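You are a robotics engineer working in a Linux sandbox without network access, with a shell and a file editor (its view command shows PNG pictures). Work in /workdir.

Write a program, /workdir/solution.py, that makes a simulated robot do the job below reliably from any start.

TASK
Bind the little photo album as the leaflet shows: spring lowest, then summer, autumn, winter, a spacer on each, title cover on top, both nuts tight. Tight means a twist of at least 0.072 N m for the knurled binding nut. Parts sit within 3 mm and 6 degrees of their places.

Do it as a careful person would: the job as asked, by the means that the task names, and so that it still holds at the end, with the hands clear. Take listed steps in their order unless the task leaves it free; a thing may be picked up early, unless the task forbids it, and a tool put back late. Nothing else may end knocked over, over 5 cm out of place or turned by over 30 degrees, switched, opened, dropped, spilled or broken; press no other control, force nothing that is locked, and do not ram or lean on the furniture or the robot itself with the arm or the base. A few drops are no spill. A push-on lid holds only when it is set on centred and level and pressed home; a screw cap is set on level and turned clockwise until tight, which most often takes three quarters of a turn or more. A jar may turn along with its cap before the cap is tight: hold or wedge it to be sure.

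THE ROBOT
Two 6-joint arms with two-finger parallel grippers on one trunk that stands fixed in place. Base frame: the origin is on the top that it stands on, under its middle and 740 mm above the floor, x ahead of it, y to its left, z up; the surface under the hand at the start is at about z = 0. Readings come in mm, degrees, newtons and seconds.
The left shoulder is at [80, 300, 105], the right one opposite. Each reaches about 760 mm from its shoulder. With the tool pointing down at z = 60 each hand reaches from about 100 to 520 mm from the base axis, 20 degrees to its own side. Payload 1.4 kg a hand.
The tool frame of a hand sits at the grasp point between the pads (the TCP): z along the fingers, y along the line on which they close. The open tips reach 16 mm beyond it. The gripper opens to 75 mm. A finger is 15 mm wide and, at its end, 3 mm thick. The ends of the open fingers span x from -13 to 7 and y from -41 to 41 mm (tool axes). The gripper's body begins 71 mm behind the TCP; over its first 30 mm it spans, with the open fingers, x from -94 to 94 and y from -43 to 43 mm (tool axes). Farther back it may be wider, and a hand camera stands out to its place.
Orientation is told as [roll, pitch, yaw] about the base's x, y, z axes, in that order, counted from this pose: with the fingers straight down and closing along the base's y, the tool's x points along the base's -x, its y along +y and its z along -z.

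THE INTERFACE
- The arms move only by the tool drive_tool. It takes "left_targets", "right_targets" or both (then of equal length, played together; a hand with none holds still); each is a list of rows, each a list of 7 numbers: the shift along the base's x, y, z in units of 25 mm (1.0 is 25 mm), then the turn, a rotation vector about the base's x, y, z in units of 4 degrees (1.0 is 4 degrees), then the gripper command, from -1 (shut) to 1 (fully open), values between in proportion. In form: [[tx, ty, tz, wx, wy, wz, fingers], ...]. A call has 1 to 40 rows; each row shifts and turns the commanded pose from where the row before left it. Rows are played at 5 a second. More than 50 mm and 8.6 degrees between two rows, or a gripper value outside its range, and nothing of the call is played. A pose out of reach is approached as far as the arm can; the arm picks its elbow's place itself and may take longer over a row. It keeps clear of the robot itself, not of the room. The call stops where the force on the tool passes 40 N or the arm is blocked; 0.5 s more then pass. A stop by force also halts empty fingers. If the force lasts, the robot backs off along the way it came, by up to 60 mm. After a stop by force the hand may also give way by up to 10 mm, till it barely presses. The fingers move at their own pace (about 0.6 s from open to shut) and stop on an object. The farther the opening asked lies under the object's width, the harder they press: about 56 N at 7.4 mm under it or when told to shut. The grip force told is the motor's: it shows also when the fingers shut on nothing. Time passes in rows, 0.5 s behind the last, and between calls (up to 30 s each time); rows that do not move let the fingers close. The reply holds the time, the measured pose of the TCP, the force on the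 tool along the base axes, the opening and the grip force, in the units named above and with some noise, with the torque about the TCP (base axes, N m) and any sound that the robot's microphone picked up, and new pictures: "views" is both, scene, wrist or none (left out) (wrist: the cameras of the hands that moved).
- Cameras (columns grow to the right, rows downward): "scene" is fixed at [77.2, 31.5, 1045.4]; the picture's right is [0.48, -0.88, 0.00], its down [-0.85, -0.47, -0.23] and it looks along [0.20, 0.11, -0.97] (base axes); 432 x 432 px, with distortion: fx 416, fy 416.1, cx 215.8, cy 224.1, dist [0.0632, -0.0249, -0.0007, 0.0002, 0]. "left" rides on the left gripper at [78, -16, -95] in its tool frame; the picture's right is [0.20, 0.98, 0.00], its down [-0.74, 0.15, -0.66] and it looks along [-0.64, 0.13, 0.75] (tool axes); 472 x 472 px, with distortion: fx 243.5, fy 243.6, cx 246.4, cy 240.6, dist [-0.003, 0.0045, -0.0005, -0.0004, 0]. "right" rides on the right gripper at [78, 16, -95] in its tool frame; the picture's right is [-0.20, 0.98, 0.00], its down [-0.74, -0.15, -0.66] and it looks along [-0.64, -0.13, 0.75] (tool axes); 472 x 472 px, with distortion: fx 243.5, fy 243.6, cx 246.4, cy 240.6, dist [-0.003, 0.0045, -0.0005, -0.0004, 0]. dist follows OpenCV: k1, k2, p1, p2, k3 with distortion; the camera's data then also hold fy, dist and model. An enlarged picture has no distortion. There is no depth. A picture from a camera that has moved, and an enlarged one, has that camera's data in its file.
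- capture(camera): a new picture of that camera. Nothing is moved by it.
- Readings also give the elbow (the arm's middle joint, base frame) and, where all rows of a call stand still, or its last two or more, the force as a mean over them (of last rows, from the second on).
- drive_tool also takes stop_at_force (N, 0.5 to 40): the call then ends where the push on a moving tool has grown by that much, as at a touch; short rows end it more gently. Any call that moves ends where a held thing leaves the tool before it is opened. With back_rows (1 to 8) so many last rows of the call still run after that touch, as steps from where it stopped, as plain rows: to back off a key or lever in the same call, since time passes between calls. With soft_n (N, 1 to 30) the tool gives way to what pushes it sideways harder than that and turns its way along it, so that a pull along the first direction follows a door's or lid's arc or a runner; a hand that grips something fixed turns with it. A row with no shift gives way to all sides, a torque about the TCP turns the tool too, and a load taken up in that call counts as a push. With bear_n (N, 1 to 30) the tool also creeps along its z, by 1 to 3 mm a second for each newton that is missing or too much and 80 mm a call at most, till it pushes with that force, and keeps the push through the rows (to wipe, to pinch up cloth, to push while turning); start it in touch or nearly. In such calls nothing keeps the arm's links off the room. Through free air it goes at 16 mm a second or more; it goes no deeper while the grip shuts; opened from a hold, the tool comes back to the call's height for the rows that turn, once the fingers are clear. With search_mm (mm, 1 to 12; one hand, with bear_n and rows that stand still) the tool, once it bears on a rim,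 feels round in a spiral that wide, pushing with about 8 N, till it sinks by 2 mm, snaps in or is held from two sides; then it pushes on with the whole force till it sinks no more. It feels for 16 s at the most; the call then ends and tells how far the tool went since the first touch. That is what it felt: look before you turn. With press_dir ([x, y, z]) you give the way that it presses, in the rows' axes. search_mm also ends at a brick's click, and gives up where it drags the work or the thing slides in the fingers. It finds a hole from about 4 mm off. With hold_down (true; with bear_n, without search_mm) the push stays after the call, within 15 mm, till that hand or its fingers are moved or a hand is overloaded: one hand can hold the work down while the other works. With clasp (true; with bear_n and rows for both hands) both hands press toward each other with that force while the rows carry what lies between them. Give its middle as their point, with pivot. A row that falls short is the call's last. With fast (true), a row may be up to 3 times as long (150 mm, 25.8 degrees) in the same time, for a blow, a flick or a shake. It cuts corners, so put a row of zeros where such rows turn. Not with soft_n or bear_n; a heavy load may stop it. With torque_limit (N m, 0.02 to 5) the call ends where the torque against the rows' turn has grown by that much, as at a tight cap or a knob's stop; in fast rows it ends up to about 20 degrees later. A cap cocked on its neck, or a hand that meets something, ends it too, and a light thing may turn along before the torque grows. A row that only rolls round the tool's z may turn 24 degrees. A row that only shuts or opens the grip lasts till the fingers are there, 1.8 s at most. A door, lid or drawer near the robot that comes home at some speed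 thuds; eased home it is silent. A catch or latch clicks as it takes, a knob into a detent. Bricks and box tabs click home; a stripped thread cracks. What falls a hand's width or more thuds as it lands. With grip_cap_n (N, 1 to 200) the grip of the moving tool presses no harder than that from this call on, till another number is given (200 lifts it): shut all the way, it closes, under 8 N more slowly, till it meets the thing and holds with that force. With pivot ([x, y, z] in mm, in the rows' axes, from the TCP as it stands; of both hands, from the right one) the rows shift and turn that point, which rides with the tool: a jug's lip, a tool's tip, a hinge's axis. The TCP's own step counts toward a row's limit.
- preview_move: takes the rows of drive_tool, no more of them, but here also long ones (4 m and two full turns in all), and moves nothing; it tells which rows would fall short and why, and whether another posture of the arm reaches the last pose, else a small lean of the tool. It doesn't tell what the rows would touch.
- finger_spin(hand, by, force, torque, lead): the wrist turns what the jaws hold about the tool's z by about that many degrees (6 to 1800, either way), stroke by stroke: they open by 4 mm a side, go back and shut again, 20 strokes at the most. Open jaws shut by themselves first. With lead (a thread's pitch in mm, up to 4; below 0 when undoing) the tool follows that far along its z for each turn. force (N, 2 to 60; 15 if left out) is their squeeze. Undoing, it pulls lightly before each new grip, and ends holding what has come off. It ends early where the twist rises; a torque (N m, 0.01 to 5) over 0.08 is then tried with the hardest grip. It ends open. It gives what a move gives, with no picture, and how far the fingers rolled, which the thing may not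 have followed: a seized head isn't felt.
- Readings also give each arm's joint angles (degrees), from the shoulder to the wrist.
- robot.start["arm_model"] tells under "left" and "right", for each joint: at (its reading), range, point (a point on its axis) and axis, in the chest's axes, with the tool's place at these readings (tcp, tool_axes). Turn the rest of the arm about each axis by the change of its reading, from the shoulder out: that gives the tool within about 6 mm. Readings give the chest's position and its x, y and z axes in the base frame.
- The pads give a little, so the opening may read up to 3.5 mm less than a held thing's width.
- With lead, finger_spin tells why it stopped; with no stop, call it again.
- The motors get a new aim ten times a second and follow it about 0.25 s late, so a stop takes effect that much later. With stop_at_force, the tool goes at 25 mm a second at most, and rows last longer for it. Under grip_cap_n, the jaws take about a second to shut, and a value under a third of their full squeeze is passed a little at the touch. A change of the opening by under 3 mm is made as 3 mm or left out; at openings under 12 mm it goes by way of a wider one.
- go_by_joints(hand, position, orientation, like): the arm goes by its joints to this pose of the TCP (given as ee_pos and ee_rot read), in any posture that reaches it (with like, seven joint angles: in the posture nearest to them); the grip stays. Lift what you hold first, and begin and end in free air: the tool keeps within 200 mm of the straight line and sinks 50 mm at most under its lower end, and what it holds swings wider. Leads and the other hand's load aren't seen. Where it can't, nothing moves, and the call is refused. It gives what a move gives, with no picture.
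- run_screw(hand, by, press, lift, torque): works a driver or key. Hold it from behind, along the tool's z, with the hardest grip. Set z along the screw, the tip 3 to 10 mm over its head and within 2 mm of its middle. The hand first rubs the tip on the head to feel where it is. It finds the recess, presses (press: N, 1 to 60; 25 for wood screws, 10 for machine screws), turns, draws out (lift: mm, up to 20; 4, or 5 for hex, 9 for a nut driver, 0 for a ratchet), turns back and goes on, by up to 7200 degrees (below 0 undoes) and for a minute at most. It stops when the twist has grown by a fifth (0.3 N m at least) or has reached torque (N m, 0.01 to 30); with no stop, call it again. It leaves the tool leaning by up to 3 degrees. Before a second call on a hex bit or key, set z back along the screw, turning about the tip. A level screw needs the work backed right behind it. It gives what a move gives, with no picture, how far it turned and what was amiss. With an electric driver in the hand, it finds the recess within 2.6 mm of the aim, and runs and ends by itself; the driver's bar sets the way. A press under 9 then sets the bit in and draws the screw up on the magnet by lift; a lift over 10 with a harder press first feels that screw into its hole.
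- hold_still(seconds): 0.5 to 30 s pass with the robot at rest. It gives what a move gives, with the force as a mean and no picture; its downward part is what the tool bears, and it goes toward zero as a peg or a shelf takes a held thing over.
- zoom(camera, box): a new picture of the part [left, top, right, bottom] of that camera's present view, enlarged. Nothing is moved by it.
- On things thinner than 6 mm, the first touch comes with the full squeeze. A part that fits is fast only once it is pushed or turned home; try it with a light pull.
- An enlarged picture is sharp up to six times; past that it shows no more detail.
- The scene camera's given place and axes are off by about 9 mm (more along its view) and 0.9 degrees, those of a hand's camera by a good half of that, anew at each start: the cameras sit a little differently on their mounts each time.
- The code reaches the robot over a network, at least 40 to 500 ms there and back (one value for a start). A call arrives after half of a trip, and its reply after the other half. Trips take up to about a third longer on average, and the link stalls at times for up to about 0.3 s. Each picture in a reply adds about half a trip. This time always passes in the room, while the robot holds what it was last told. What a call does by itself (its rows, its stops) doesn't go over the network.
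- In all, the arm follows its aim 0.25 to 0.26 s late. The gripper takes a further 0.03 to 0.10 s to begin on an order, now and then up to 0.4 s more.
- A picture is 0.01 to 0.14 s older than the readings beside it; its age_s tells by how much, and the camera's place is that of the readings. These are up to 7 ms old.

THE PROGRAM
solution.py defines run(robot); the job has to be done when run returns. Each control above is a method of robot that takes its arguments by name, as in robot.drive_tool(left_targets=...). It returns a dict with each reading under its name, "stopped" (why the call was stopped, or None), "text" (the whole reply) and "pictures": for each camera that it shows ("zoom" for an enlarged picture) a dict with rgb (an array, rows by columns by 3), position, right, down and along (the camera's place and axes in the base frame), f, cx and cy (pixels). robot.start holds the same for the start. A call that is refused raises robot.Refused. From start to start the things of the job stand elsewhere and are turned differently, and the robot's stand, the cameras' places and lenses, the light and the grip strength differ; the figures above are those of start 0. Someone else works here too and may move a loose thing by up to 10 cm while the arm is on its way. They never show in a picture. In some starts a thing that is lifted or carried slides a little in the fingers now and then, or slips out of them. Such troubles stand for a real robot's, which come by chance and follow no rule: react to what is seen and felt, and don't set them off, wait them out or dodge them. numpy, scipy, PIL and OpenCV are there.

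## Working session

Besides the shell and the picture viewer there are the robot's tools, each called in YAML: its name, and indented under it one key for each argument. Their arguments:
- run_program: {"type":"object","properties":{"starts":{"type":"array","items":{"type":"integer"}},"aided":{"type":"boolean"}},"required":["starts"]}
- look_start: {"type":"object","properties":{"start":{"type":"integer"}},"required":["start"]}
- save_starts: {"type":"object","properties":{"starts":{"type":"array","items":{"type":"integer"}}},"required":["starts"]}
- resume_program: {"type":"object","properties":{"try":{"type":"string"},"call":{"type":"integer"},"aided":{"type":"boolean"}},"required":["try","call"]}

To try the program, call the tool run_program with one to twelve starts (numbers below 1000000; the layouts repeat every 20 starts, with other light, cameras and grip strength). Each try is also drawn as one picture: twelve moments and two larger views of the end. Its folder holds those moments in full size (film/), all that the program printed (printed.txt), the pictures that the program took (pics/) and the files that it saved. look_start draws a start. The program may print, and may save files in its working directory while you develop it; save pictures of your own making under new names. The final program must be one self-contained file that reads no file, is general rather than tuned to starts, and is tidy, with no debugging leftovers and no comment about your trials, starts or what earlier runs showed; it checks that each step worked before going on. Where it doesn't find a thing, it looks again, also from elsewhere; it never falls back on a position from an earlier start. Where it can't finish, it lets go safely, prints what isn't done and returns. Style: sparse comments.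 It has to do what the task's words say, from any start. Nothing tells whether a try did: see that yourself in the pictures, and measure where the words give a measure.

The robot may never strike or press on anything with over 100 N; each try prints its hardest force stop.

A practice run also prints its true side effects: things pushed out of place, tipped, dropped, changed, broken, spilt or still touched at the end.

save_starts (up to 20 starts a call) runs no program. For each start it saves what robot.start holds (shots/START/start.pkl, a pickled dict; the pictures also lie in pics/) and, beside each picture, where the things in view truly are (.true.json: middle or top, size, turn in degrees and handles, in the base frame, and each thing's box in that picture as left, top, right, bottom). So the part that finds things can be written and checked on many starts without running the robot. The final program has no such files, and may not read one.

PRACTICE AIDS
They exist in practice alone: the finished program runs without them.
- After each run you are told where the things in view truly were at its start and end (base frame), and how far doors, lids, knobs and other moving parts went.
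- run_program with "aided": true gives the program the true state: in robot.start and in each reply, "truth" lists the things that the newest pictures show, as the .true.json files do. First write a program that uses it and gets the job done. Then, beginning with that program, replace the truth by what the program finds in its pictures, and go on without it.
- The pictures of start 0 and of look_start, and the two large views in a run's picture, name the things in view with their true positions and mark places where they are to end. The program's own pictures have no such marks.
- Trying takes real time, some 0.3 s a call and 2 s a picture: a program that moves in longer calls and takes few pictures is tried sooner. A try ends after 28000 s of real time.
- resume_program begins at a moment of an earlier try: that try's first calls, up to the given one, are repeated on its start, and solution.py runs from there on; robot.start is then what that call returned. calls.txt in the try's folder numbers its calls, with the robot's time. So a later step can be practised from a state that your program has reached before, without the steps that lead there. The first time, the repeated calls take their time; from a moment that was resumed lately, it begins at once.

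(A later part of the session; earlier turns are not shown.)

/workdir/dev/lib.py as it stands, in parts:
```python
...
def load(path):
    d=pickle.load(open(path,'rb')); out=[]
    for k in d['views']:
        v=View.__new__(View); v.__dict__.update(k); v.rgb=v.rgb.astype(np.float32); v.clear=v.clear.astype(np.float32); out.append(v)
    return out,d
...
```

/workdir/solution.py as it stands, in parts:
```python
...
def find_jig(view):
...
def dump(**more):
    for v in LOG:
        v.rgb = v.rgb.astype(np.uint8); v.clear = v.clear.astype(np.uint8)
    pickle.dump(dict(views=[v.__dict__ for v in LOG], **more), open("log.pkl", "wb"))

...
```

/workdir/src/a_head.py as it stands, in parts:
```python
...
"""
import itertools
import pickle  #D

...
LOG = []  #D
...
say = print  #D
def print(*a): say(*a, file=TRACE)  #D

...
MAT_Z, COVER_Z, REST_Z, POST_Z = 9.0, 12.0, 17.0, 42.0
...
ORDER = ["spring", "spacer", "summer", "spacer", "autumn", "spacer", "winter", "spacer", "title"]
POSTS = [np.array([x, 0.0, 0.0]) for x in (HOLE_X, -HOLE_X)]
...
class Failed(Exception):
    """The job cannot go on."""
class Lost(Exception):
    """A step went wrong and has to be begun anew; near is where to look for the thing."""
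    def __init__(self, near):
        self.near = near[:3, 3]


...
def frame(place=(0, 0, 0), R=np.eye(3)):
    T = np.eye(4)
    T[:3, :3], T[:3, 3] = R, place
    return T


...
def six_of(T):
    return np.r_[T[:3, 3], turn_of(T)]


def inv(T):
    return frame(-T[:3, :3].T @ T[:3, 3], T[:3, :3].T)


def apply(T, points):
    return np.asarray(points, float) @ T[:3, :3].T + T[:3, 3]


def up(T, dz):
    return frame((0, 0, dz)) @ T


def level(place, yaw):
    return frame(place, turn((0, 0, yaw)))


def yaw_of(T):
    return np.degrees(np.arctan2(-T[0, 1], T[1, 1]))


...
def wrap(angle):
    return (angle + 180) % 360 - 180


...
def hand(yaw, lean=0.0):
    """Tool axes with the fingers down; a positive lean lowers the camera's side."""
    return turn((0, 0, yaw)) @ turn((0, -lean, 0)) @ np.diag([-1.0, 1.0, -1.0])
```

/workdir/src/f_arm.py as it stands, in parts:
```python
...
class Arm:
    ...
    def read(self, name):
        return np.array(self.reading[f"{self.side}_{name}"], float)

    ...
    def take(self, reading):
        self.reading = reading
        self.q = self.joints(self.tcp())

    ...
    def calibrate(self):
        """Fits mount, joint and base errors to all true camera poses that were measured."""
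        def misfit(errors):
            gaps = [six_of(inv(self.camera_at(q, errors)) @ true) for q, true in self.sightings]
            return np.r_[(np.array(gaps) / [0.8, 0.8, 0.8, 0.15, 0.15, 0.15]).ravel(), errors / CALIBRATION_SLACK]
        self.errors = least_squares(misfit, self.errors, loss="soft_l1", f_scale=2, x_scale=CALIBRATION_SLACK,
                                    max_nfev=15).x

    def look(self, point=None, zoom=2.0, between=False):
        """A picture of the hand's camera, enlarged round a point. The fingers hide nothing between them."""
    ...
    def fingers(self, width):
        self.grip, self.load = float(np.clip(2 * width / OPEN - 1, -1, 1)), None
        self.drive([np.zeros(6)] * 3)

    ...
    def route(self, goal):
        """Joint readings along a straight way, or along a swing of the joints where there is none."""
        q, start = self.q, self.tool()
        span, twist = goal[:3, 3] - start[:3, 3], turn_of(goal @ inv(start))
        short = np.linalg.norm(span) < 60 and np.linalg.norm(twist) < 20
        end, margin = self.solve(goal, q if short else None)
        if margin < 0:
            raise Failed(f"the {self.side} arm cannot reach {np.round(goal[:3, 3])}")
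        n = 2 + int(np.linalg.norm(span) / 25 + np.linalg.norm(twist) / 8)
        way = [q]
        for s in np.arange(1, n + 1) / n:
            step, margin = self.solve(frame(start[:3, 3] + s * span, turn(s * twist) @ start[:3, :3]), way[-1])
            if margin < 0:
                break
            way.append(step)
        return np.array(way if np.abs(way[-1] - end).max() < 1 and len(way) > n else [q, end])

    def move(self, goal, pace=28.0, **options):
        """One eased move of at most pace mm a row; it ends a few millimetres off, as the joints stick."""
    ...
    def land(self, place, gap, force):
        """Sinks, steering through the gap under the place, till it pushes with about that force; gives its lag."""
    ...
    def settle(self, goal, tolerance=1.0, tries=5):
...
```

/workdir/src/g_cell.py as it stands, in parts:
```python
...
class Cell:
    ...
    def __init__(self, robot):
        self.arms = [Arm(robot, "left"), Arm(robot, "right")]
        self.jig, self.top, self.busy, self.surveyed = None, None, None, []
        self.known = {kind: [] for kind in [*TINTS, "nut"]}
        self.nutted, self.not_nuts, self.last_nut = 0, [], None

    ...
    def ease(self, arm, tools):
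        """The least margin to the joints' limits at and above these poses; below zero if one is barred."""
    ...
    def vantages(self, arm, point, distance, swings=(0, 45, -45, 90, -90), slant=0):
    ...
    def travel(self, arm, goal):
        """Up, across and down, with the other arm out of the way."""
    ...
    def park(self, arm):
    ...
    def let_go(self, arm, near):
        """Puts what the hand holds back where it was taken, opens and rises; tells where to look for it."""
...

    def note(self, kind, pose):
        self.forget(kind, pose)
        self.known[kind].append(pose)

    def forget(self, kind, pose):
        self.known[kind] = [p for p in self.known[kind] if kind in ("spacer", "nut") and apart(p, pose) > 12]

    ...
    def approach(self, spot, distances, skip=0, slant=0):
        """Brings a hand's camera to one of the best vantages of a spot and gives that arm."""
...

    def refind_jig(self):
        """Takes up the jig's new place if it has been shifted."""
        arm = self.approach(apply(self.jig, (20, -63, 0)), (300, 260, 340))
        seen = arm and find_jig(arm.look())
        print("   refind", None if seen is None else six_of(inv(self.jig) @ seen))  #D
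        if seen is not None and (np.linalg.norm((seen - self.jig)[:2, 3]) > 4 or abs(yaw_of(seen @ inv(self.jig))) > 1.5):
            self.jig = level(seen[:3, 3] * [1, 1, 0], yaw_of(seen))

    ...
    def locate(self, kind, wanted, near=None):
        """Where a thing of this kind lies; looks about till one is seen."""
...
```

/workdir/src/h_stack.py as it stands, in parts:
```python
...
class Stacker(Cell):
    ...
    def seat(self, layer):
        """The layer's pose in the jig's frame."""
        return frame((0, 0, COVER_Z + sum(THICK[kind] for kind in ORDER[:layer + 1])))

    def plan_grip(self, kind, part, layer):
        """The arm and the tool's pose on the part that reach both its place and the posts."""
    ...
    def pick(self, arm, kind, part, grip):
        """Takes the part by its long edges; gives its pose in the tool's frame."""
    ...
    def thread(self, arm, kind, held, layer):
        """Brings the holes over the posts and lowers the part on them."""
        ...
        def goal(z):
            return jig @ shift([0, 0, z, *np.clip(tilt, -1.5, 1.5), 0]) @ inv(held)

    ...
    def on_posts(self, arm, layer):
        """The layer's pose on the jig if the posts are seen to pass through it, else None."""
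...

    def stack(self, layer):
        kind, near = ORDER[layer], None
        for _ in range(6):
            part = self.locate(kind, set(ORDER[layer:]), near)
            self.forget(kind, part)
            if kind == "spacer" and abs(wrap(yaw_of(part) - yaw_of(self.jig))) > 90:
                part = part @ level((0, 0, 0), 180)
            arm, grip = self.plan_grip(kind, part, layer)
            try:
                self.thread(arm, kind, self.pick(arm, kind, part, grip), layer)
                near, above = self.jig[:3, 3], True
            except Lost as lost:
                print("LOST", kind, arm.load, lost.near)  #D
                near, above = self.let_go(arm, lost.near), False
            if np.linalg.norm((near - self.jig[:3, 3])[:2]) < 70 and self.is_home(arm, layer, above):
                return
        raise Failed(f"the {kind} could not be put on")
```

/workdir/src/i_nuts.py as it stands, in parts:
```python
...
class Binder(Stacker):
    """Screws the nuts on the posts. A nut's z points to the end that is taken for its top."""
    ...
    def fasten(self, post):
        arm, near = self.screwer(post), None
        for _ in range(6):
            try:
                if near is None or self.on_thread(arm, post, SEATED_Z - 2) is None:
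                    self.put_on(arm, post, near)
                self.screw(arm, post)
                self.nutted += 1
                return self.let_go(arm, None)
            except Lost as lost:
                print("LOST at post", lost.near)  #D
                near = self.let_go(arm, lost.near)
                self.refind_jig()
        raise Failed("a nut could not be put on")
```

```bash
cd /workdir && grep -v "settle\|in hand\|   jig\|   step\|   nut [0-9]\|grip error\|width\|thread\|stopped\|detour" runs/029_start5/trace.txt | cut -c1-190 | head -120
```

```text
TRUE [('title ', [302.0, -98.0, 33.0], -90.0, 0), ('knurle', [245.0, -438.0, 6.0], 2.0, 90), ('knurle', [209.0, -393.0, 6.0], 87.0, 90), ('back c', [302.0, -99.0, 26.0], -90.0, 0)]
STATE 427
   8.  15.  24.  33.  42.]
   nuts 0 [array([ -59., -403.,   12.]), array([ -95., -359.,   12.])]
LOST nut [ 189.15 -423.21   12.  ]
   nuts 3 [array([ -61., -403.,   12.]), array([-116., -267.,   12.])]
inspect 4 [(49, 52), (0, 0), (17, 18)] [ -58.37 -403.71    8.23] 0.93 [np.float64(0.25), (0.93, 90), (0.93, 90), (0.93, 90)]
   top -1.0 0.0 1.0 [-0. -1.  0.]
plan nut right 68 68 -90 0 [-1.    0.   -0.    3.    0.   -2.49] False 1
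inspect 10 [(48, 52), (0, 0), (0, 0)] [  68.28 -164.36   16.53] 0.93 [np.float64(1.0), (0.94, 103), (0.93, 103), (0.93, 103)]
   top -3.78 0.2222222222222222 1.0 [ 0.22 -0.97 -0.  ]
plan nut right 40 41 -77 30 [-0.87  0.   -0.5  -0.   -0.   -2.5 ] False 0
inspect 16 [(30, 52), (20, 20), (16, 16)] [  66.84 -166.78   13.5 ] 0.77 [np.float64(1.0), (0.76, 'S'), (0.76, 'S'), (0.34, 177)]
   top 3.73 0.6666666666666666 0.6666666666666666 [0.01 0.   1.  ]
plan nut right 0 0 12 0 [-0.01  0.   -1.    0.    0.   -2.5 ] True 0
   aim [ 0.62 -0.02 59.39] [ 0.2 -0.8  0.7] 0.1
   aim [-0.09 -0.05 51.44] [-0.8 -0.2  0.5] 0.3
   aim [ 1.51  0.89 47.72] [1.6 2.  5.4] 0.4
   seat [ 1.4   1.04 47.47] 6.826013844228427
   aim [ 3.27  0.88 52.03] [-1.  -1.5 -0.7] 0.4
   aim [ 1.   -0.88 51.8 ] [0.7 2.  0.2] 0.1
   aim [ 1.04 -0.59 52.57] [-0.7 -1.2 -1. ] 0.2
   aim [ 1.18 -0.36 52.1 ] [-0.2 -0.3  0.5] 0.1
   aim [ 0.41  0.41 50.99] [ 0.  -1.3  0.2] 0.2
   aim [ 0.13  0.37 44.88] [1.1 2.8 6.7] 0.2
   seat [ 0.26  0.19 45.19] 8.124686344867584
   aim [ 0.89 -0.32 44.63] [1.2 0.  2.3] 0.7
   seat [ 0.57  0.3  45.58] 8.124686344867584
TURN 0 0 170 [0.8 1.1 1.5] [-0.01 -0.04  0.01]
TURN 1 0 171 [1.6 1.3 0.1] [0.05 0.   0.01]
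TURN 2 0 171 [0.8 1.1 1.8] [ 0.01 -0.06  0.04]
TURN 3 0 170 [0.6 0.6 0.9] [ 0.05 -0.05  0.04]
TURN 4 0 170 [ 1.2  1.2 -0.2] [ 0.06 -0.03  0.01]
TURN 5 0 170 [ 2.  -0.3 -0.7] [ 0.04 -0.04 -0.01]
TURN 6 0 171 [ 1.6  1.5 -0.4] [ 0.05 -0.03  0.02]
TURN 7 0 171 [0.9 0.5 0.8] [0.02 0.03 0.04]
TURN 8 0 170 [1.3 1.1 0.1] [ 0.05 -0.01  0.05]
TURN 9 0 171 [1.3 1.3 0.6] [ 0.05 -0.05  0.02]
TURN 10 1 -146 [-1.3 -0.9 -0.3] [0.04 0.03 0.01]
TURN 11 2 -12 [0.8 0.7 0.9] [-0.03  0.06 -0.03]
TRUE [('title ', [302.0, -98.0, 33.0], -90.0, 0), ('knurle', [322.0, -35.0, 41.0], -75.0, 0), ('back c', [303.0, -98.0, 26.0], -90.0, 0)]
STATE 684
inspect 67 [(47, 52), (0, 0), (0, 0)] [-114.85 -264.92    6.28] 0.91 [np.float64(0.0), (0.91, 85), (0.9, 85), (0.9, 85)]
   top 0.0 0.0 0.0 [ 0.08  1.   -0.  ]
plan nut right 69 69 -95 30 [ 0.86 -0.    0.5   0.   -0.   -2.5 ] False 1
inspect 73 [(47, 52), (0, 0), (0, 0)] [  70.52 -165.01   16.99] 0.91 [np.float64(1.0), (0.93, 103), (0.93, 103), (0.91, 103)]
   top 2.22 0.2222222222222222 1.0 [-0.22  0.98 -0.01]
plan nut right 40 41 -77 30 [ 0.87 -0.   -0.5   0.    0.   -2.5 ] False 0
inspect 79 [(35, 52), (20, 20), (16, 16)] [  72.42 -167.66   14.22] 0.81 [np.float64(1.0), (0.82, 'S'), (0.8, 'S'), (0.41, 83)]
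   top 3.69 0.6666666666666666 0.6666666666666666 [-0.  0.  1.]
plan nut right 0 2 12 0 [ 0.   0.  -1.   0.   0.  -2.5] True 0
   aim [ 0.97  0.1  62.68] [-0.4  0.1  0.7] 0.5
   aim [ 0.35  0.55 50.89] [-0.2 -0.5 -0.8] 0.4
   aim [ 0.38  0.06 40.05] [0.1 1.6 4.4] 0.1
   seat [ 0.24  0.21 39.77] 8.92069155320742
THROUGH
inspect 91 [(34, 52), (20, 20), (14, 16)] [-56.43  40.38  14.78] 0.79 [np.float64(0.94), (0.79, 'S'), (0.78, 'S'), (0.49, 45)]
   top -2.0 0.3333333333333333 0.3333333333333333 [ 0.    0.02 -1.  ]
plan nut right 67 67 42 30 [ 0.49  0.01  0.87  0.    0.   -2.5 ] False 1
inspect 97 [(51, 52), (0, 0), (0, 0)] [-60.68  39.24  17.5 ] 0.98 [np.float64(0.89), (0.98, 148), (0.98, 148), (0.97, 148)]
   top -1.84 1.0 0.1111111111111111 [ 0.85 -0.53 -0.01]
plan nut right 40 42 148 30 [ 0.87 -0.   -0.5   0.   -0.   -2.5 ] False 0
inspect 106 [(33, 52), (20, 20), (13, 16)] [-58.32  43.1   14.18] 0.77 [np.float64(0.97), (0.79, 'S'), (0.79, 'S'), (0.47, 3)]
   top 3.75 0.3333333333333333 0.1111111111111111 [ 0.   -0.03  1.  ]
plan nut right 0 1 57 0 [ 0.03 -0.02 -1.    0.    0.   -2.5 ] True 0
   aim [ 0.3  -0.12 64.61] [-0.1  0.3  0.3] 0.2
   aim [ 0.83 -0.05 51.44] [-1.   0.2 -0.6] 0.2
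   aim [ 1.44 -0.96 51.67] [-0.6  0.1 -0.3] 0.3
   aim [ 1.27 -1.25 51.73] [-0.6 -1.  -0.3] 0.4
   aim [ 1.47  0.84 53.07] [-0.6 -1.3  0.3] 0.3
   aim [ 0.59 -0.51 51.49] [0.8 1.2 0.2] 0.4
   aim [-0.14 -0.14 44.93] [1.2 0.9 5.5] 0.1
   seat [-0.15 -0.13 44.91] 10.338432840450281
   aim [ 0.59 -0.6  44.66] [0.5 0.5 3.6] 0.7
   seat [ 0.16  0.1  45.75] 10.338432840450281
TURN 0 0 171 [1.2 0.6 0.5] [-0.04 -0.02  0.06]
TURN 1 0 171 [1.8 0.4 0.1] [0.05 0.   0.01]
TURN 2 0 170 [1.  0.6 0.1] [0.04 0.05 0.01]
TURN 3 0 171 [1.5 0.9 2. ] [-0.07  0.05  0.07]
TURN 4 0 170 [ 0.1 -0.4  0.8] [ 0.04 -0.08  0.04]
TURN 5 0 171 [2.3 0.2 0.2] [ 0.   -0.03  0.03]
TURN 6 0 171 [0.6 0.1 0.5] [ 0.04 -0.07  0.03]
TURN 7 0 171 [0.8 0.4 0.5] [ 0.05 -0.03  0.04]
TURN 8 0 170 [ 2.5  1.9 -0.5] [-0.12  0.02  0.06]
TURN 9 0 171 [-0.5 -0.4 -0.2] [ 0.05 -0.07 -0.01]
TURN 10 1 -171 [-1.3 -0.6  0.3] [0.   0.02 0.04]
TURN 11 2 -25 [0.6 1.4 0.3] [0.04 0.06 0.  ]
TRUE [('title ', [302.0, -98.0, 35.0], -91.0, 1), ('knurle', [323.0, -36.0, 41.0], -75.0, 1), ('knurle', [285.0, -35.0, 41.0], -172.0, 1), ('back c', [303.0, -99.0, 27.0], -91.0, 1)]
```

View /workdir/runs/029_start5/film.png

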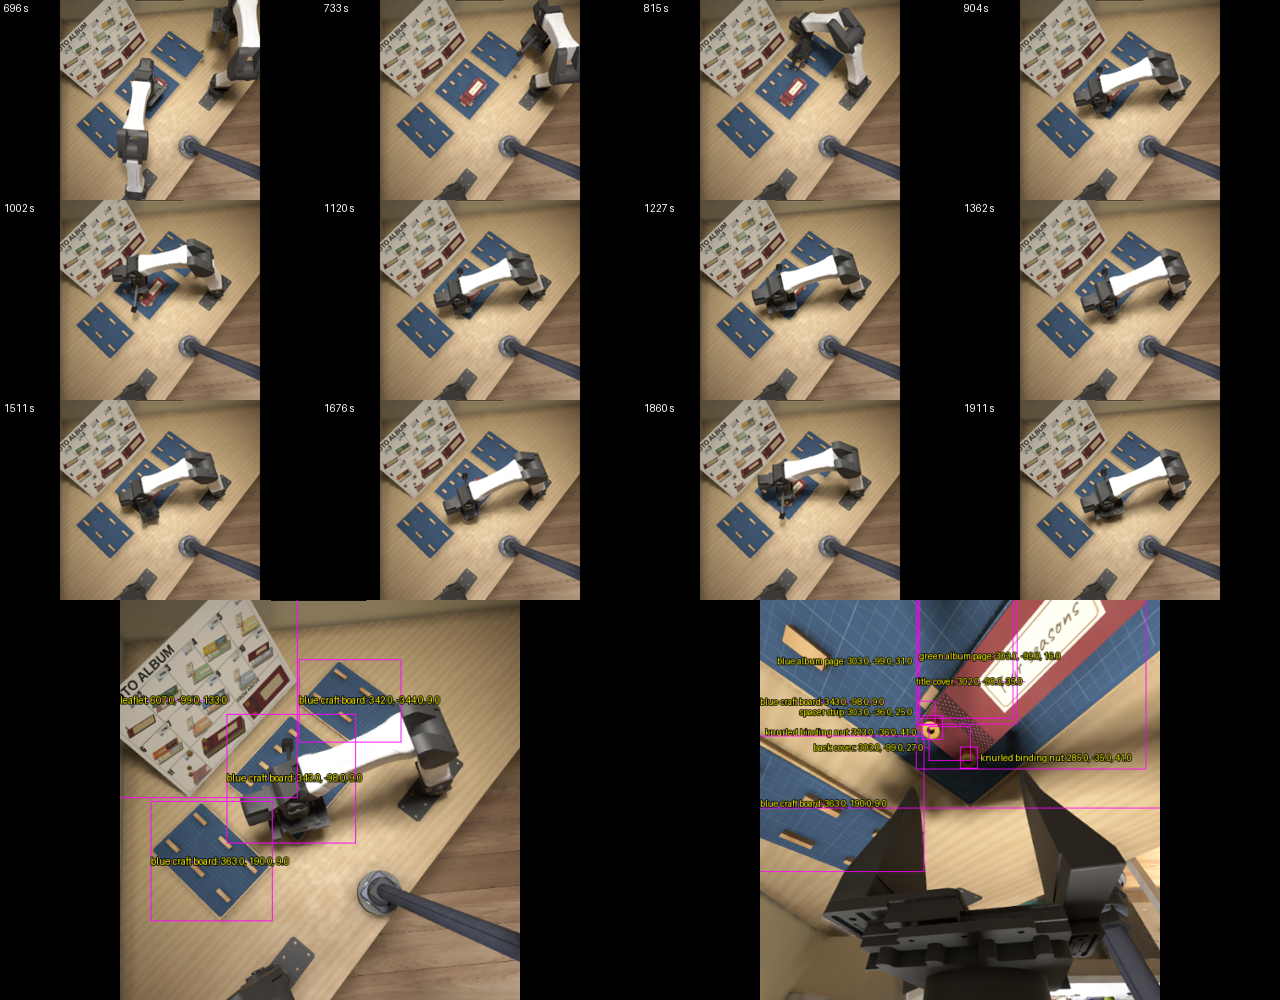

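```bash
cd /workdir && df -h . | tail -1; du -sh runs; du -sh runs/029_start5 runs/016_start5; nproc; ls -la --time-style=full-iso runs/029_start5 | head; tail -32 runs/029_start5/trace.txt | cut -c1-170; cat src/d_parts.py
```

```text
/dev/vda        252G  3.7G   78G   5% /
2.3G	runs
176M	runs/029_start5
203M	runs/016_start5
2
total 135072
drwxr-xr-x  4 agent agent      4096 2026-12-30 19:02:25.393539909 +0000 .
drwxr-xr-x 41 agent agent      4096 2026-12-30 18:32:38.709464550 +0000 ..
-rw-r--r--  1 agent agent     22572 1970-01-01 00:00:00.000000000 +0000 calls.txt
drwxr-xr-x  2 agent agent      4096 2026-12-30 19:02:25.353539907 +0000 film
-rw-r--r--  1 agent agent   1198842 1970-01-01 00:00:00.000000000 +0000 film.png
-rw-r--r--  1 agent agent 136918331 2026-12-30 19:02:00.589538863 +0000 log.pkl
drwxr-xr-x  2 agent agent     12288 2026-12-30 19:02:00.343601033 +0000 pics
-rw-r--r--  1 agent agent         0 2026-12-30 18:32:39.006331347 +0000 printed.txt
-rw-r--r--  1 agent agent     82372 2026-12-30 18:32:38.716462350 +0000 solution.py
      settle [ 2.08  0.25 -0.7 ] [-0.55  0.42 -0.91]
      settle [-1.   -0.05 -0.45] [-0.25  0.2   0.08]
   width 12.8 40.9
TURN 8 0 170 [ 2.5  1.9 -0.5] [-0.12  0.02  0.06]
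   jig 145 ([135, 127], [41, 40], 0.99, 0.04) [ 0.67  2.41  0.8   0.17 -0.08 -0.11]
   nut 146 [(48, 54), (17, 20), (15, 18)] [ 0.68  0.93 -0.05] 1.0 0.87
   thread [ 0.65  0.95 42.33] [-0.51 -1.26 -2.61] [ 0.67  2.41  0.8   0.17 -0.08 -0.11]
      settle [-0.51 -1.26 -0.11] [-0.52 -0.16 -0.5 ]
      settle [-0.66  0.44  0.62] [-0.13 -0.14  0.22]
   width 12.8 39.8
TURN 9 0 171 [-0.5 -0.4 -0.2] [ 0.05 -0.07 -0.01]
   jig 147 ([132, 125], [39, 41], 0.99, 0.05) [ 0.53  2.52  0.93  0.22 -0.09 -0.11]
   nut 148 [(46, 54), (18, 20), (17, 18)] [ 0.41  1.1  -0.82] 1.3 0.88
   thread [ 0.37  1.11 41.5 ] [ 1.75  0.31 -2.58] [ 0.53  2.52  0.93  0.22 -0.09 -0.11]
      settle [ 1.75  0.31 -0.08] [-0.88 -0.16 -1.23]
      settle [-0.62  0.79  1.03] [-0.49 -0.12  0.03]
      settle [-0.11  0.43 -0.08] [ 0.09 -0.18  0.13]
   width 12.8 40.0
stopped stopped in row 29 (right hand): the torque grew by the amount asked; the commanded pose is now the measured one 12.8
TURN 10 1 -171 [-1.3 -0.6  0.3] [0.   0.02 0.04]
   jig 149 ([139, 124], [38, 40], 0.99, 0.06) [ 0.79  2.67  0.9   0.22 -0.08 -0.13]
   nut 150 [(44, 54), (18, 20), (18, 18)] [ 0.09 -0.02 -0.94] 1.2 0.87
   thread [ 0.09 -0.02 40.56] [ 3.85 -0.83 -4.25] [ 0.79  2.67  0.9   0.22 -0.08 -0.13]
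      settle [ 3.85 -0.83 -1.75] [-0.28  0.2  -0.94]
      settle [-0.48  0.16  0.3 ] [-0.09  0.08 -0.06]
   width 12.8 40.7
stopped stopped in row 6 (right hand): the torque grew by the amount asked; the commanded pose is now the measured one 12.2
TURN 11 2 -25 [0.6 1.4 0.3] [0.04 0.06 0.  ]
   jig 151 ([139, 127], [39, 39], 0.99, 0.05) [ 0.64  2.92  1.04  0.24 -0.07 -0.14]
   nut 152 [(44, 54), (18, 20), (17, 18)] [-0.13 -0.59 -0.44] 1.2 0.85
   thread [-0.11 -0.59 40.12] [ 0.96 -1.59 -3.25] [ 0.64  2.92  1.04  0.24 -0.07 -0.14]
TRUE [('title ', [302.0, -98.0, 35.0], -91.0, 1), ('knurle', [323.0, -36.0, 41.0], -75.0, 1), ('knurle', [285.0, -35.0, 41.0], -172.0, 1), ('back c', [303.0, -99.0, 27.0]
TINTS = {"spring": (-0.24, -0.52), "summer": (0.18, -0.95), "autumn": (0.45, -0.63), "winter": (-0.22, 0.14),
         "title": (0.72, -0.1), "spacer": (0.08, -0.2)}
RIM, HOLE = range(2)


def coloured(rgb, kind):
    gaps = ((tint(rgb)[..., None, :] - np.array(list(TINTS.values()))) ** 2).sum(-1)
    return gaps.argmin(-1) == list(TINTS).index(kind)


def far_end(kind):
    return -MARGIN if kind == "spacer" else MARGIN - PAGE_LENGTH


def corners(kind, grow=0.0):
    x, ys = HALF_WIDTH + grow, (far_end(kind) - grow, MARGIN + grow)
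    return np.array(list(itertools.product((-x, x), ys, (3, -THICK[kind]))))


def part_outline(kind):
    o, end = Outline(), far_end(kind)
    for s in (1, -1):
        o.line(RIM, (s * HALF_WIDTH, MARGIN - 2, 0), (s * HALF_WIDTH, max(end + 2, -40), 0), (s, 0, 0), 1.5)
        if end < -40:
            o.line(RIM, (s * HALF_WIDTH, -40, 0), (s * HALF_WIDTH, end + 2, 0), (s, 0, 0), 4)
        o.circle(HOLE, (s * HOLE_X, 0, 0), HOLE_R, -1, 16)
    o.line(RIM, (-26, MARGIN, 0), (26, MARGIN, 0), (0, 1, 0), 2)
    if kind in ("spacer", "title"):
        o.line(RIM, (-26, end, 0), (26, end, 0), (0, -1, 0), 2 if kind == "spacer" else 4)
    return o


OUTLINES = {kind: part_outline(kind) for kind in TINTS}


def trace_part(view, kind, pose, prior, slack, reach_mm, holes):
    """Fits the silhouette. Side faces may be as bright as the top or as dark as the ground."""
    o = OUTLINES[kind]
    scale, near = view.f[0] / apart(view.pose, pose), max(1, round(view.zoom * 1.2) / 2)
    slant = THICK[kind] * o.slant(view, pose)
    walled = (slant * o.out).sum(1) < 0
    other_rim = -HOLE_R * o.out + np.where(walled[:, None], -slant, slant)
    open_ = (o.kind == RIM) | (np.linalg.norm(other_rim, axis=1) < HOLE_R - 0.3)
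    wanted = (o.kind == RIM) | holes
    for reach in np.geomspace(max(reach_mm * scale, 1.5 * near), 1.5 * near, 4):
        found = []
        for crease in (False, True):
            points, uv, normal, across, along = o.project(view, pose, THICK[kind] * walled * (not crease))
            wall = across * np.abs((slant * o.out).sum(1))
            t, rgb, free = profiles(view, uv, normal, reach, np.where(o.kind == HOLE, 0.2, 0.4) * along)
            logs, own = np.log(rgb + 12), coloured(rgb, kind)
            step = ahead(logs, -near) - ahead(logs, near)
            score = np.minimum(np.linalg.norm(step, axis=2), 0.5) * (1 - 0.15 * np.abs(t) / reach)
            score *= ahead(own, -near - 0.5) & ahead(free, -near - 1) & ahead(free, near + 1)
            alike = ahead(own, near + 0.5) & (np.ptp(step, axis=2) < 0.22)
            score *= np.where(alike, (step[..., 1] > 0) | (kind == "spacer"), not crease)
            offset, best = peaks(t, score, np.linalg.norm(ahead(rgb * rgb, -near) - ahead(rgb * rgb, near), axis=2))
            valid = (walled & (wall > reach + near) | ~walled & ~open_) if crease else open_
            noise = max(reach / 2.5, 0.4 * near) + 0.4 * walled * np.minimum(wall, 2 * reach) * (wall < 2 * reach)
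            rows, at = np.arange(len(uv)), np.searchsorted(t, offset)
            inner, outer = rgb[rows, at - 4], rgb[rows, at + 4]
            glow = near * np.sign(inner.sum(1) - outer.sum(1))
            noise *= np.where(np.maximum(inner, outer)[:, 1] > 250, 2.5, 1)
            found.append((valid & wanted & (best > 0.12), points, uv + offset[:, None] * normal, normal, noise, glow))
        ok, points, marks, normal, noise, glow = (np.concatenate(column) for column in zip(*found))
        if ok.sum() < 25:
            return prior, 0.0
        pose, error = adjust(view, pose, points[ok], marks[ok], normal[ok], noise[ok], prior, slack, glow[ok])
    good = np.zeros(len(ok))
    good[ok] = np.exp(-(error / (1.5 * noise[ok] + 0.1 * scale)) ** 4)
    view.pmarks, view.bad = marks[good > 0.5], marks[ok & (good <= 0.5)]  #D
    good = good.reshape(2, -1).max(0) * open_
    shown = free[:, PAD - 4:4 - PAD].all(1) & open_
    groups = [(o.kind == RIM) & (o.out[:, k] != 0) for k in (0, 1)] + [o.kind == HOLE] * holes
    shares = [min(1, good[group].sum() / max((shown & group).sum(), 8)) for group in groups]
    view.info = np.round(shares, 2).tolist(), round(float(np.median(np.abs(error))), 2)  #D
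    return pose, float(np.prod(shares) ** (1 / len(shares)))


def fit_part(view, kind, guess, slack, error_mm=3.0, holes=True):
    """A part's pose near the guess, and the share of its edges that fit there."""
    best = guess, -1.0
    starts = [(0, 0, 0)] + [np.array(d) * error_mm for d in ((0, 0.6, 0), (0, -0.6, 0), (0, 0, 0.6), (0, 0, -0.6),
                                                             (0, 1.2, 0), (0, -1.2, 0))]
    for k, start in enumerate(starts):
        fit = trace_part(view, kind, guess @ frame(start), guess, slack, error_mm / (2 if k else 1), holes)
        if fit[1] > best[1]:
            best, kept = fit, dict(view.__dict__)  #D
            best = fit
        if best[1] > 0.9 or best[1] < 0.25 and k >= 2:
            break
    view.__dict__.update(kept)  #D
    view.calls = getattr(view, "calls", []) + [(kind, guess, slack, error_mm, holes, best)]  #D
    return best


def spot_parts(view, kind, centre, half):
    """Rough poses of parts of this kind round the centre, best first."""
    points, rgb, seen = view.from_above(centre, half, 1.5)
    own, pale = ((2.0 * coloured(rgb, name) - 1) * seen for name in (kind, "spacer"))
    light = np.log(rgb.mean(2) + 10)
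    closed = cv2.morphologyEx(light, cv2.MORPH_CLOSE, np.ones((7, 7), np.uint8))
    dark = np.clip(2 * (closed - light), 0, 1) * seen
    patches = [(dark, 0.8, x - 1.8, x + 1.8, -1.8, 1.8) for x in (-HOLE_X, HOLE_X)]
    patches += [(dark, -1, -13, 13, -8, 8), (own, 1, -26, 26, -10, 10)]
    if kind == "spacer":
        patches += [(own, -0.25, -26, 26, y, y + 5) for y in (16, -21)]
        patches += [(own, -0.15, x, x + 5, -10, 10) for x in (32, -37)]
    elif kind == "title":
        patches += [(own, 0.4, -25, 25, -40, -14), (pale, 0.4, -14, 14, -66, -50)]
    else:
        patches += [(own, 0.2, x, x + 12, -58, -14) for x in (12, -24)] + [(pale, 0.4, -6, 6, -56, -22)]
    found = best_matches(points, patches, np.arange(-180, 180, 6) if kind != "spacer" else np.arange(-90, 90, 6), 6)
    return [(score, pose) for score, pose in found if score > 1.8]
```

```bash
cd /workdir && ls -la --time-style=full-iso runs/016_start5/solution.py runs/016_start5/log.pkl runs/016_start8/solution.py runs/016_start8/log.pkl | cut -c30-; cat > dev/ed.py <<'E'
import re
class F:
    def __init__(s,p): s.p='/workdir/src/'+p; s.s=open(s.p).read()
    def sub(s,a,b):
        assert s.s.count(a)==1,(s.s.count(a),a)
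        s.s=s.s.replace(a,b); s.w()
    def func(s,name,new):
        m=re.search(r'    def %s\(.*?(?=\n    def |\Z)'%name,s.s,re.S)
        s.s=s.s[:m.start()]+new.strip('\n')+'\n'+s.s[m.end():]; s.w()
    def w(s): open(s.p,'w').write(s.s)
E
cd dev && python3 - <<'E'
from ed import F
f=F('f_arm.py')
f.sub('''            raise Failed(f"the {self.side} arm cannot reach {np.round(goal[:3, 3])}")''','''            print("UNREACHABLE", goal[:3, 3])  #D
            raise Lost(goal)''')
f=F('h_stack.py')
f.func('press','''
    def press(self, arm, point):
        """Pushes lightly on a point of the jig's frame with the shut fingers."""
        tools = [self.jig @ frame(point, hand(yaw)) @ frame((4, 0, 0)) for yaw in (0, 30, -30, 60, -60)]
        tool = max(tools, key=lambda tool: self.ease(arm, [tool]))
        self.travel(arm, up(tool, POST_Z + 20 - tool[2, 3]))
        arm.fingers(0)
        arm.settle(up(tool, 6), 1.5)
        arm.land(tool[:3, 3], 0, 4)
        arm.move(up(tool, POST_Z + 20 - tool[2, 3]), 8)
        arm.fingers(68)
''')
f.func('is_home','''
    def is_home(self, arm, layer, above, along=0.0, play=2.5):
        """Checks that the layer lies on the stack, from elsewhere if need be, and presses it down if it is high."""
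        others = self.vantages(arm, apply(self.jig, (0, along / 2, 25)), 190, (0, 60, -60))[:2]
        for pose in [None] * above + others:
            if pose is not None:
                self.travel(arm, pose)
            for presses in range(3):
                seen = self.on_posts(arm, layer)
                if seen is None:
                    break
                point = apply(seen, (0, along, 0))
                print("   height", point[2] - self.seat(layer)[2, 3])  #D
                if point[2] < self.seat(layer)[2, 3] + play + presses:
                    return True
                self.press(arm, point)
                if pose is not None:
                    self.travel(arm, pose)
        return False
''')
f.func('stack','''
    def stack(self, layer):
        kind, near, arm, carried = ORDER[layer], None, None, False
        for _ in range(7):
            try:
                if carried and self.is_home(arm, layer, False):
                    return
                part = self.locate(kind, set(ORDER[layer:]), near)
                self.forget(kind, part)
                if kind == "spacer" and abs(wrap(yaw_of(part) - yaw_of(self.jig))) > 90:
                    part = part @ level((0, 0, 0), 180)
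                arm, grip = self.plan_grip(kind, part, layer)
                held = self.pick(arm, kind, part, grip)
                carried = True
                self.thread(arm, kind, held, layer)
                if self.is_home(arm, layer, True):
                    return
                raise Lost(self.jig)
            except Lost as lost:
                print("LOST", kind, lost.near)  #D
                near = self.recover(lost)
        raise Failed(f"the {kind} could not be put on")
''')
f=F('g_cell.py')
f.sub("self.jig, self.top, self.busy, self.surveyed = None, None, None, []","self.jig, self.busy, self.surveyed = None, None, []")
f.func('refind_jig','''
    def recover(self, lost):
        """Lets go, and finds the jig anew if the trouble was there; tells where to look for the thing."""
        near = self.let_go(self.busy, lost.near) if self.busy else lost.near
        if np.linalg.norm(lost.near[:2] - self.jig[:2, 3]) < 70:
            arm = self.approach(apply(self.jig, (20, -63, 0)), (300, 260, 340))
            seen = arm and find_jig(arm.look())
            print("   refind", None if seen is None else six_of(inv(self.jig) @ seen))  #D
            if seen is not None and np.linalg.norm(six_of(inv(self.jig) @ seen) * [1, 1, 0, 0, 0, 2.5]) > 4:
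                self.jig = level(seen[:3, 3] * [1, 1, 0], yaw_of(seen))
        return near
''')
f.sub('''    def note(self''','''    def prepare(self):
        self.park(self.arms[1])
        for arm in self.arms:
            self.calibrate(arm)

    def note(self''')
f=F('i_nuts.py')
f.sub('''                near = self.let_go(arm, lost.near)
                self.refind_jig()
        raise Failed("a nut could not be put on")
''','''                near = self.recover(lost)
        raise Failed("a nut could not be put on")

    def look_over(self):
        """Turning the nuts may lift the album in the jig; it is pressed back."""
        if not self.is_home(self.busy, len(ORDER) - 1, False, -75, 1.5):
            raise Failed("the cover is not seen in its place")
''')
open('/workdir/src/j_run.py','w').write('''def dump(**more):  #D
    for v in LOG:  #D
        v.rgb = cv2.imencode(".png", v.rgb.astype(np.uint8))[1]; v.clear = cv2.imencode(".png", v.clear.astype(np.uint8))[1]  #D
    pickle.dump(dict(views=[v.__dict__ for v in LOG], **more), open("log.pkl", "wb"))  #D
class Spy:  #D
    def __init__(self, robot):  #D
        self.robot, self.start, self.n, self.Refused = robot, robot.start, 0, robot.Refused  #D
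    def __getattr__(self, name):  #D
        def call(**k):  #D
            self.n += 1  #D
            return getattr(self.robot, name)(**k)  #D
        return call  #D
def save(b, robot, step):  #D
    d = dict(b.__dict__); d["busy"] = None if b.busy is None else b.arms.index(b.busy); d["step"] = step  #D
    d["arms"] = [{k: v for k, v in a.__dict__.items() if k not in ("robot", "reading")} for a in b.arms]  #D
    pickle.dump(d, open(f"state_{robot.n}.pkl", "wb")); print("STATE", robot.n, step)  #D
RESUME = None  #D
def begin(robot):  #D
    if RESUME is None: return Binder(robot), 0  #D
    class R: pass  #D
    R.start = pickle.load(open(f"/workdir/shots/{int(RESUME[0].split('start')[1]) % 20}/start.pkl", "rb"))  #D
    b = Binder(R); d = pickle.load(open(f"/workdir/runs/{RESUME[0]}/state_{RESUME[1]}.pkl", "rb"))  #D
    for a, k in zip(b.arms, d.pop("arms")):  #D
        a.__dict__.update(k); a.robot = robot; a.take(robot.start)  #D
    d["busy"] = None if d["busy"] is None else b.arms[d["busy"]]  #D
    b.__dict__.update(d); robot.n = RESUME[1]  #D
    return b, d["step"]  #D
def run(robot):
    binder, troubles = Binder(robot), (Failed, Lost, robot.Refused)  #F
    robot = Spy(robot); (binder, first), troubles = begin(robot), (Failed, Lost, robot.Refused)  #D
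    steps = [("calibration", binder.prepare)]
    steps += [(f"layer {k + 1} ({kind})", functools.partial(binder.stack, k)) for k, kind in enumerate(ORDER)]
    steps += [(f"nut {k + 1}", functools.partial(binder.fasten, post)) for k, post in enumerate(POSTS)]
    steps += [("last check", binder.look_over)]
    for k, (_, step) in enumerate(steps):
        if k < first: continue  #D
        save(binder, robot, k)  #D
        try:
            step()
        except troubles as trouble:
            say("Not done:", ", ".join(name for name, _ in steps[k:]), "-", trouble)
            print(__import__("traceback").format_exc())  #D
            break
        except Exception: dump(jig=binder.jig); raise  #D
    else:
        say("The album is bound and both nuts are tight.")
    for arm in sorted(binder.arms, key=lambda arm: arm is not binder.busy):
        try:
            binder.let_go(arm, None)
            binder.park(arm)
        except troubles:
            say(f"The {arm.side} arm could not be parked.")
    dump(jig=binder.jig)  #D
''')
f=F('a_head.py')
f.sub("import itertools\n","import functools\nimport itertools\n")
f.sub('''        self.near = near[:3, 3]''','''        super().__init__(f"a step went wrong near {np.round(near[:3, 3])}")
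        self.near = near[:3, 3]''')
E
cat > /workdir/build.sh <<'E'
#!/bin/bash
# build.sh dev [try call] | final
cd /workdir/src
python3 - "$@" <<'P'
import sys,glob,re
text='\n\n\n'.join(open(f).read().strip('\n') for f in sorted(glob.glob('[a-j]_*.py')))+'\n'
lines=text.split('\n')
if sys.argv[1]=='final':
    text='\n'.join(l.replace('  #F','') for l in lines if not l.endswith('#D')).replace('say(','print(')
    text=re.sub(r'\n{4,}','\n\n\n',text); text=re.sub(r'\n{3}(?=# A part)','\n\n',text)
else:
    text='\n'.join(l for l in lines if not l.endswith('#F'))
    if len(sys.argv)>3: text=text.replace('RESUME = None',f'RESUME = ("{sys.argv[2]}", {sys.argv[3]})')
open('../solution.py','w').write(text)
P
python3 -m py_compile ../solution.py
E
cd /workdir && python3 - <<'E'
p='dev/lib.py'; s=open(p).read()
s=s.replace("v.rgb=v.rgb.astype(np.float32); v.clear=v.clear.astype(np.float32);","dec=lambda a:(a if a.ndim>1 and a.shape[1]>1 else cv2.imdecode(a,-1)).astype(np.float32); v.rgb=dec(v.rgb); v.clear=dec(v.clear);")
open(p,'w').write(s)
E
./build.sh final && python3 -m pyflakes solution.py; wc -l solution.py; ./build.sh dev
```

```text
56498 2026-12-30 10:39:58.404268359 +0000 runs/016_start5/log.pkl
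57537 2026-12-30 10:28:37.256118584 +0000 runs/016_start5/solution.py
70757 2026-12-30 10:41:32.516272329 +0000 runs/016_start8/log.pkl
57537 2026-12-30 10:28:37.809618470 +0000 runs/016_start8/solution.py
1622 solution.py
python3.13: No module named pyflakes
```

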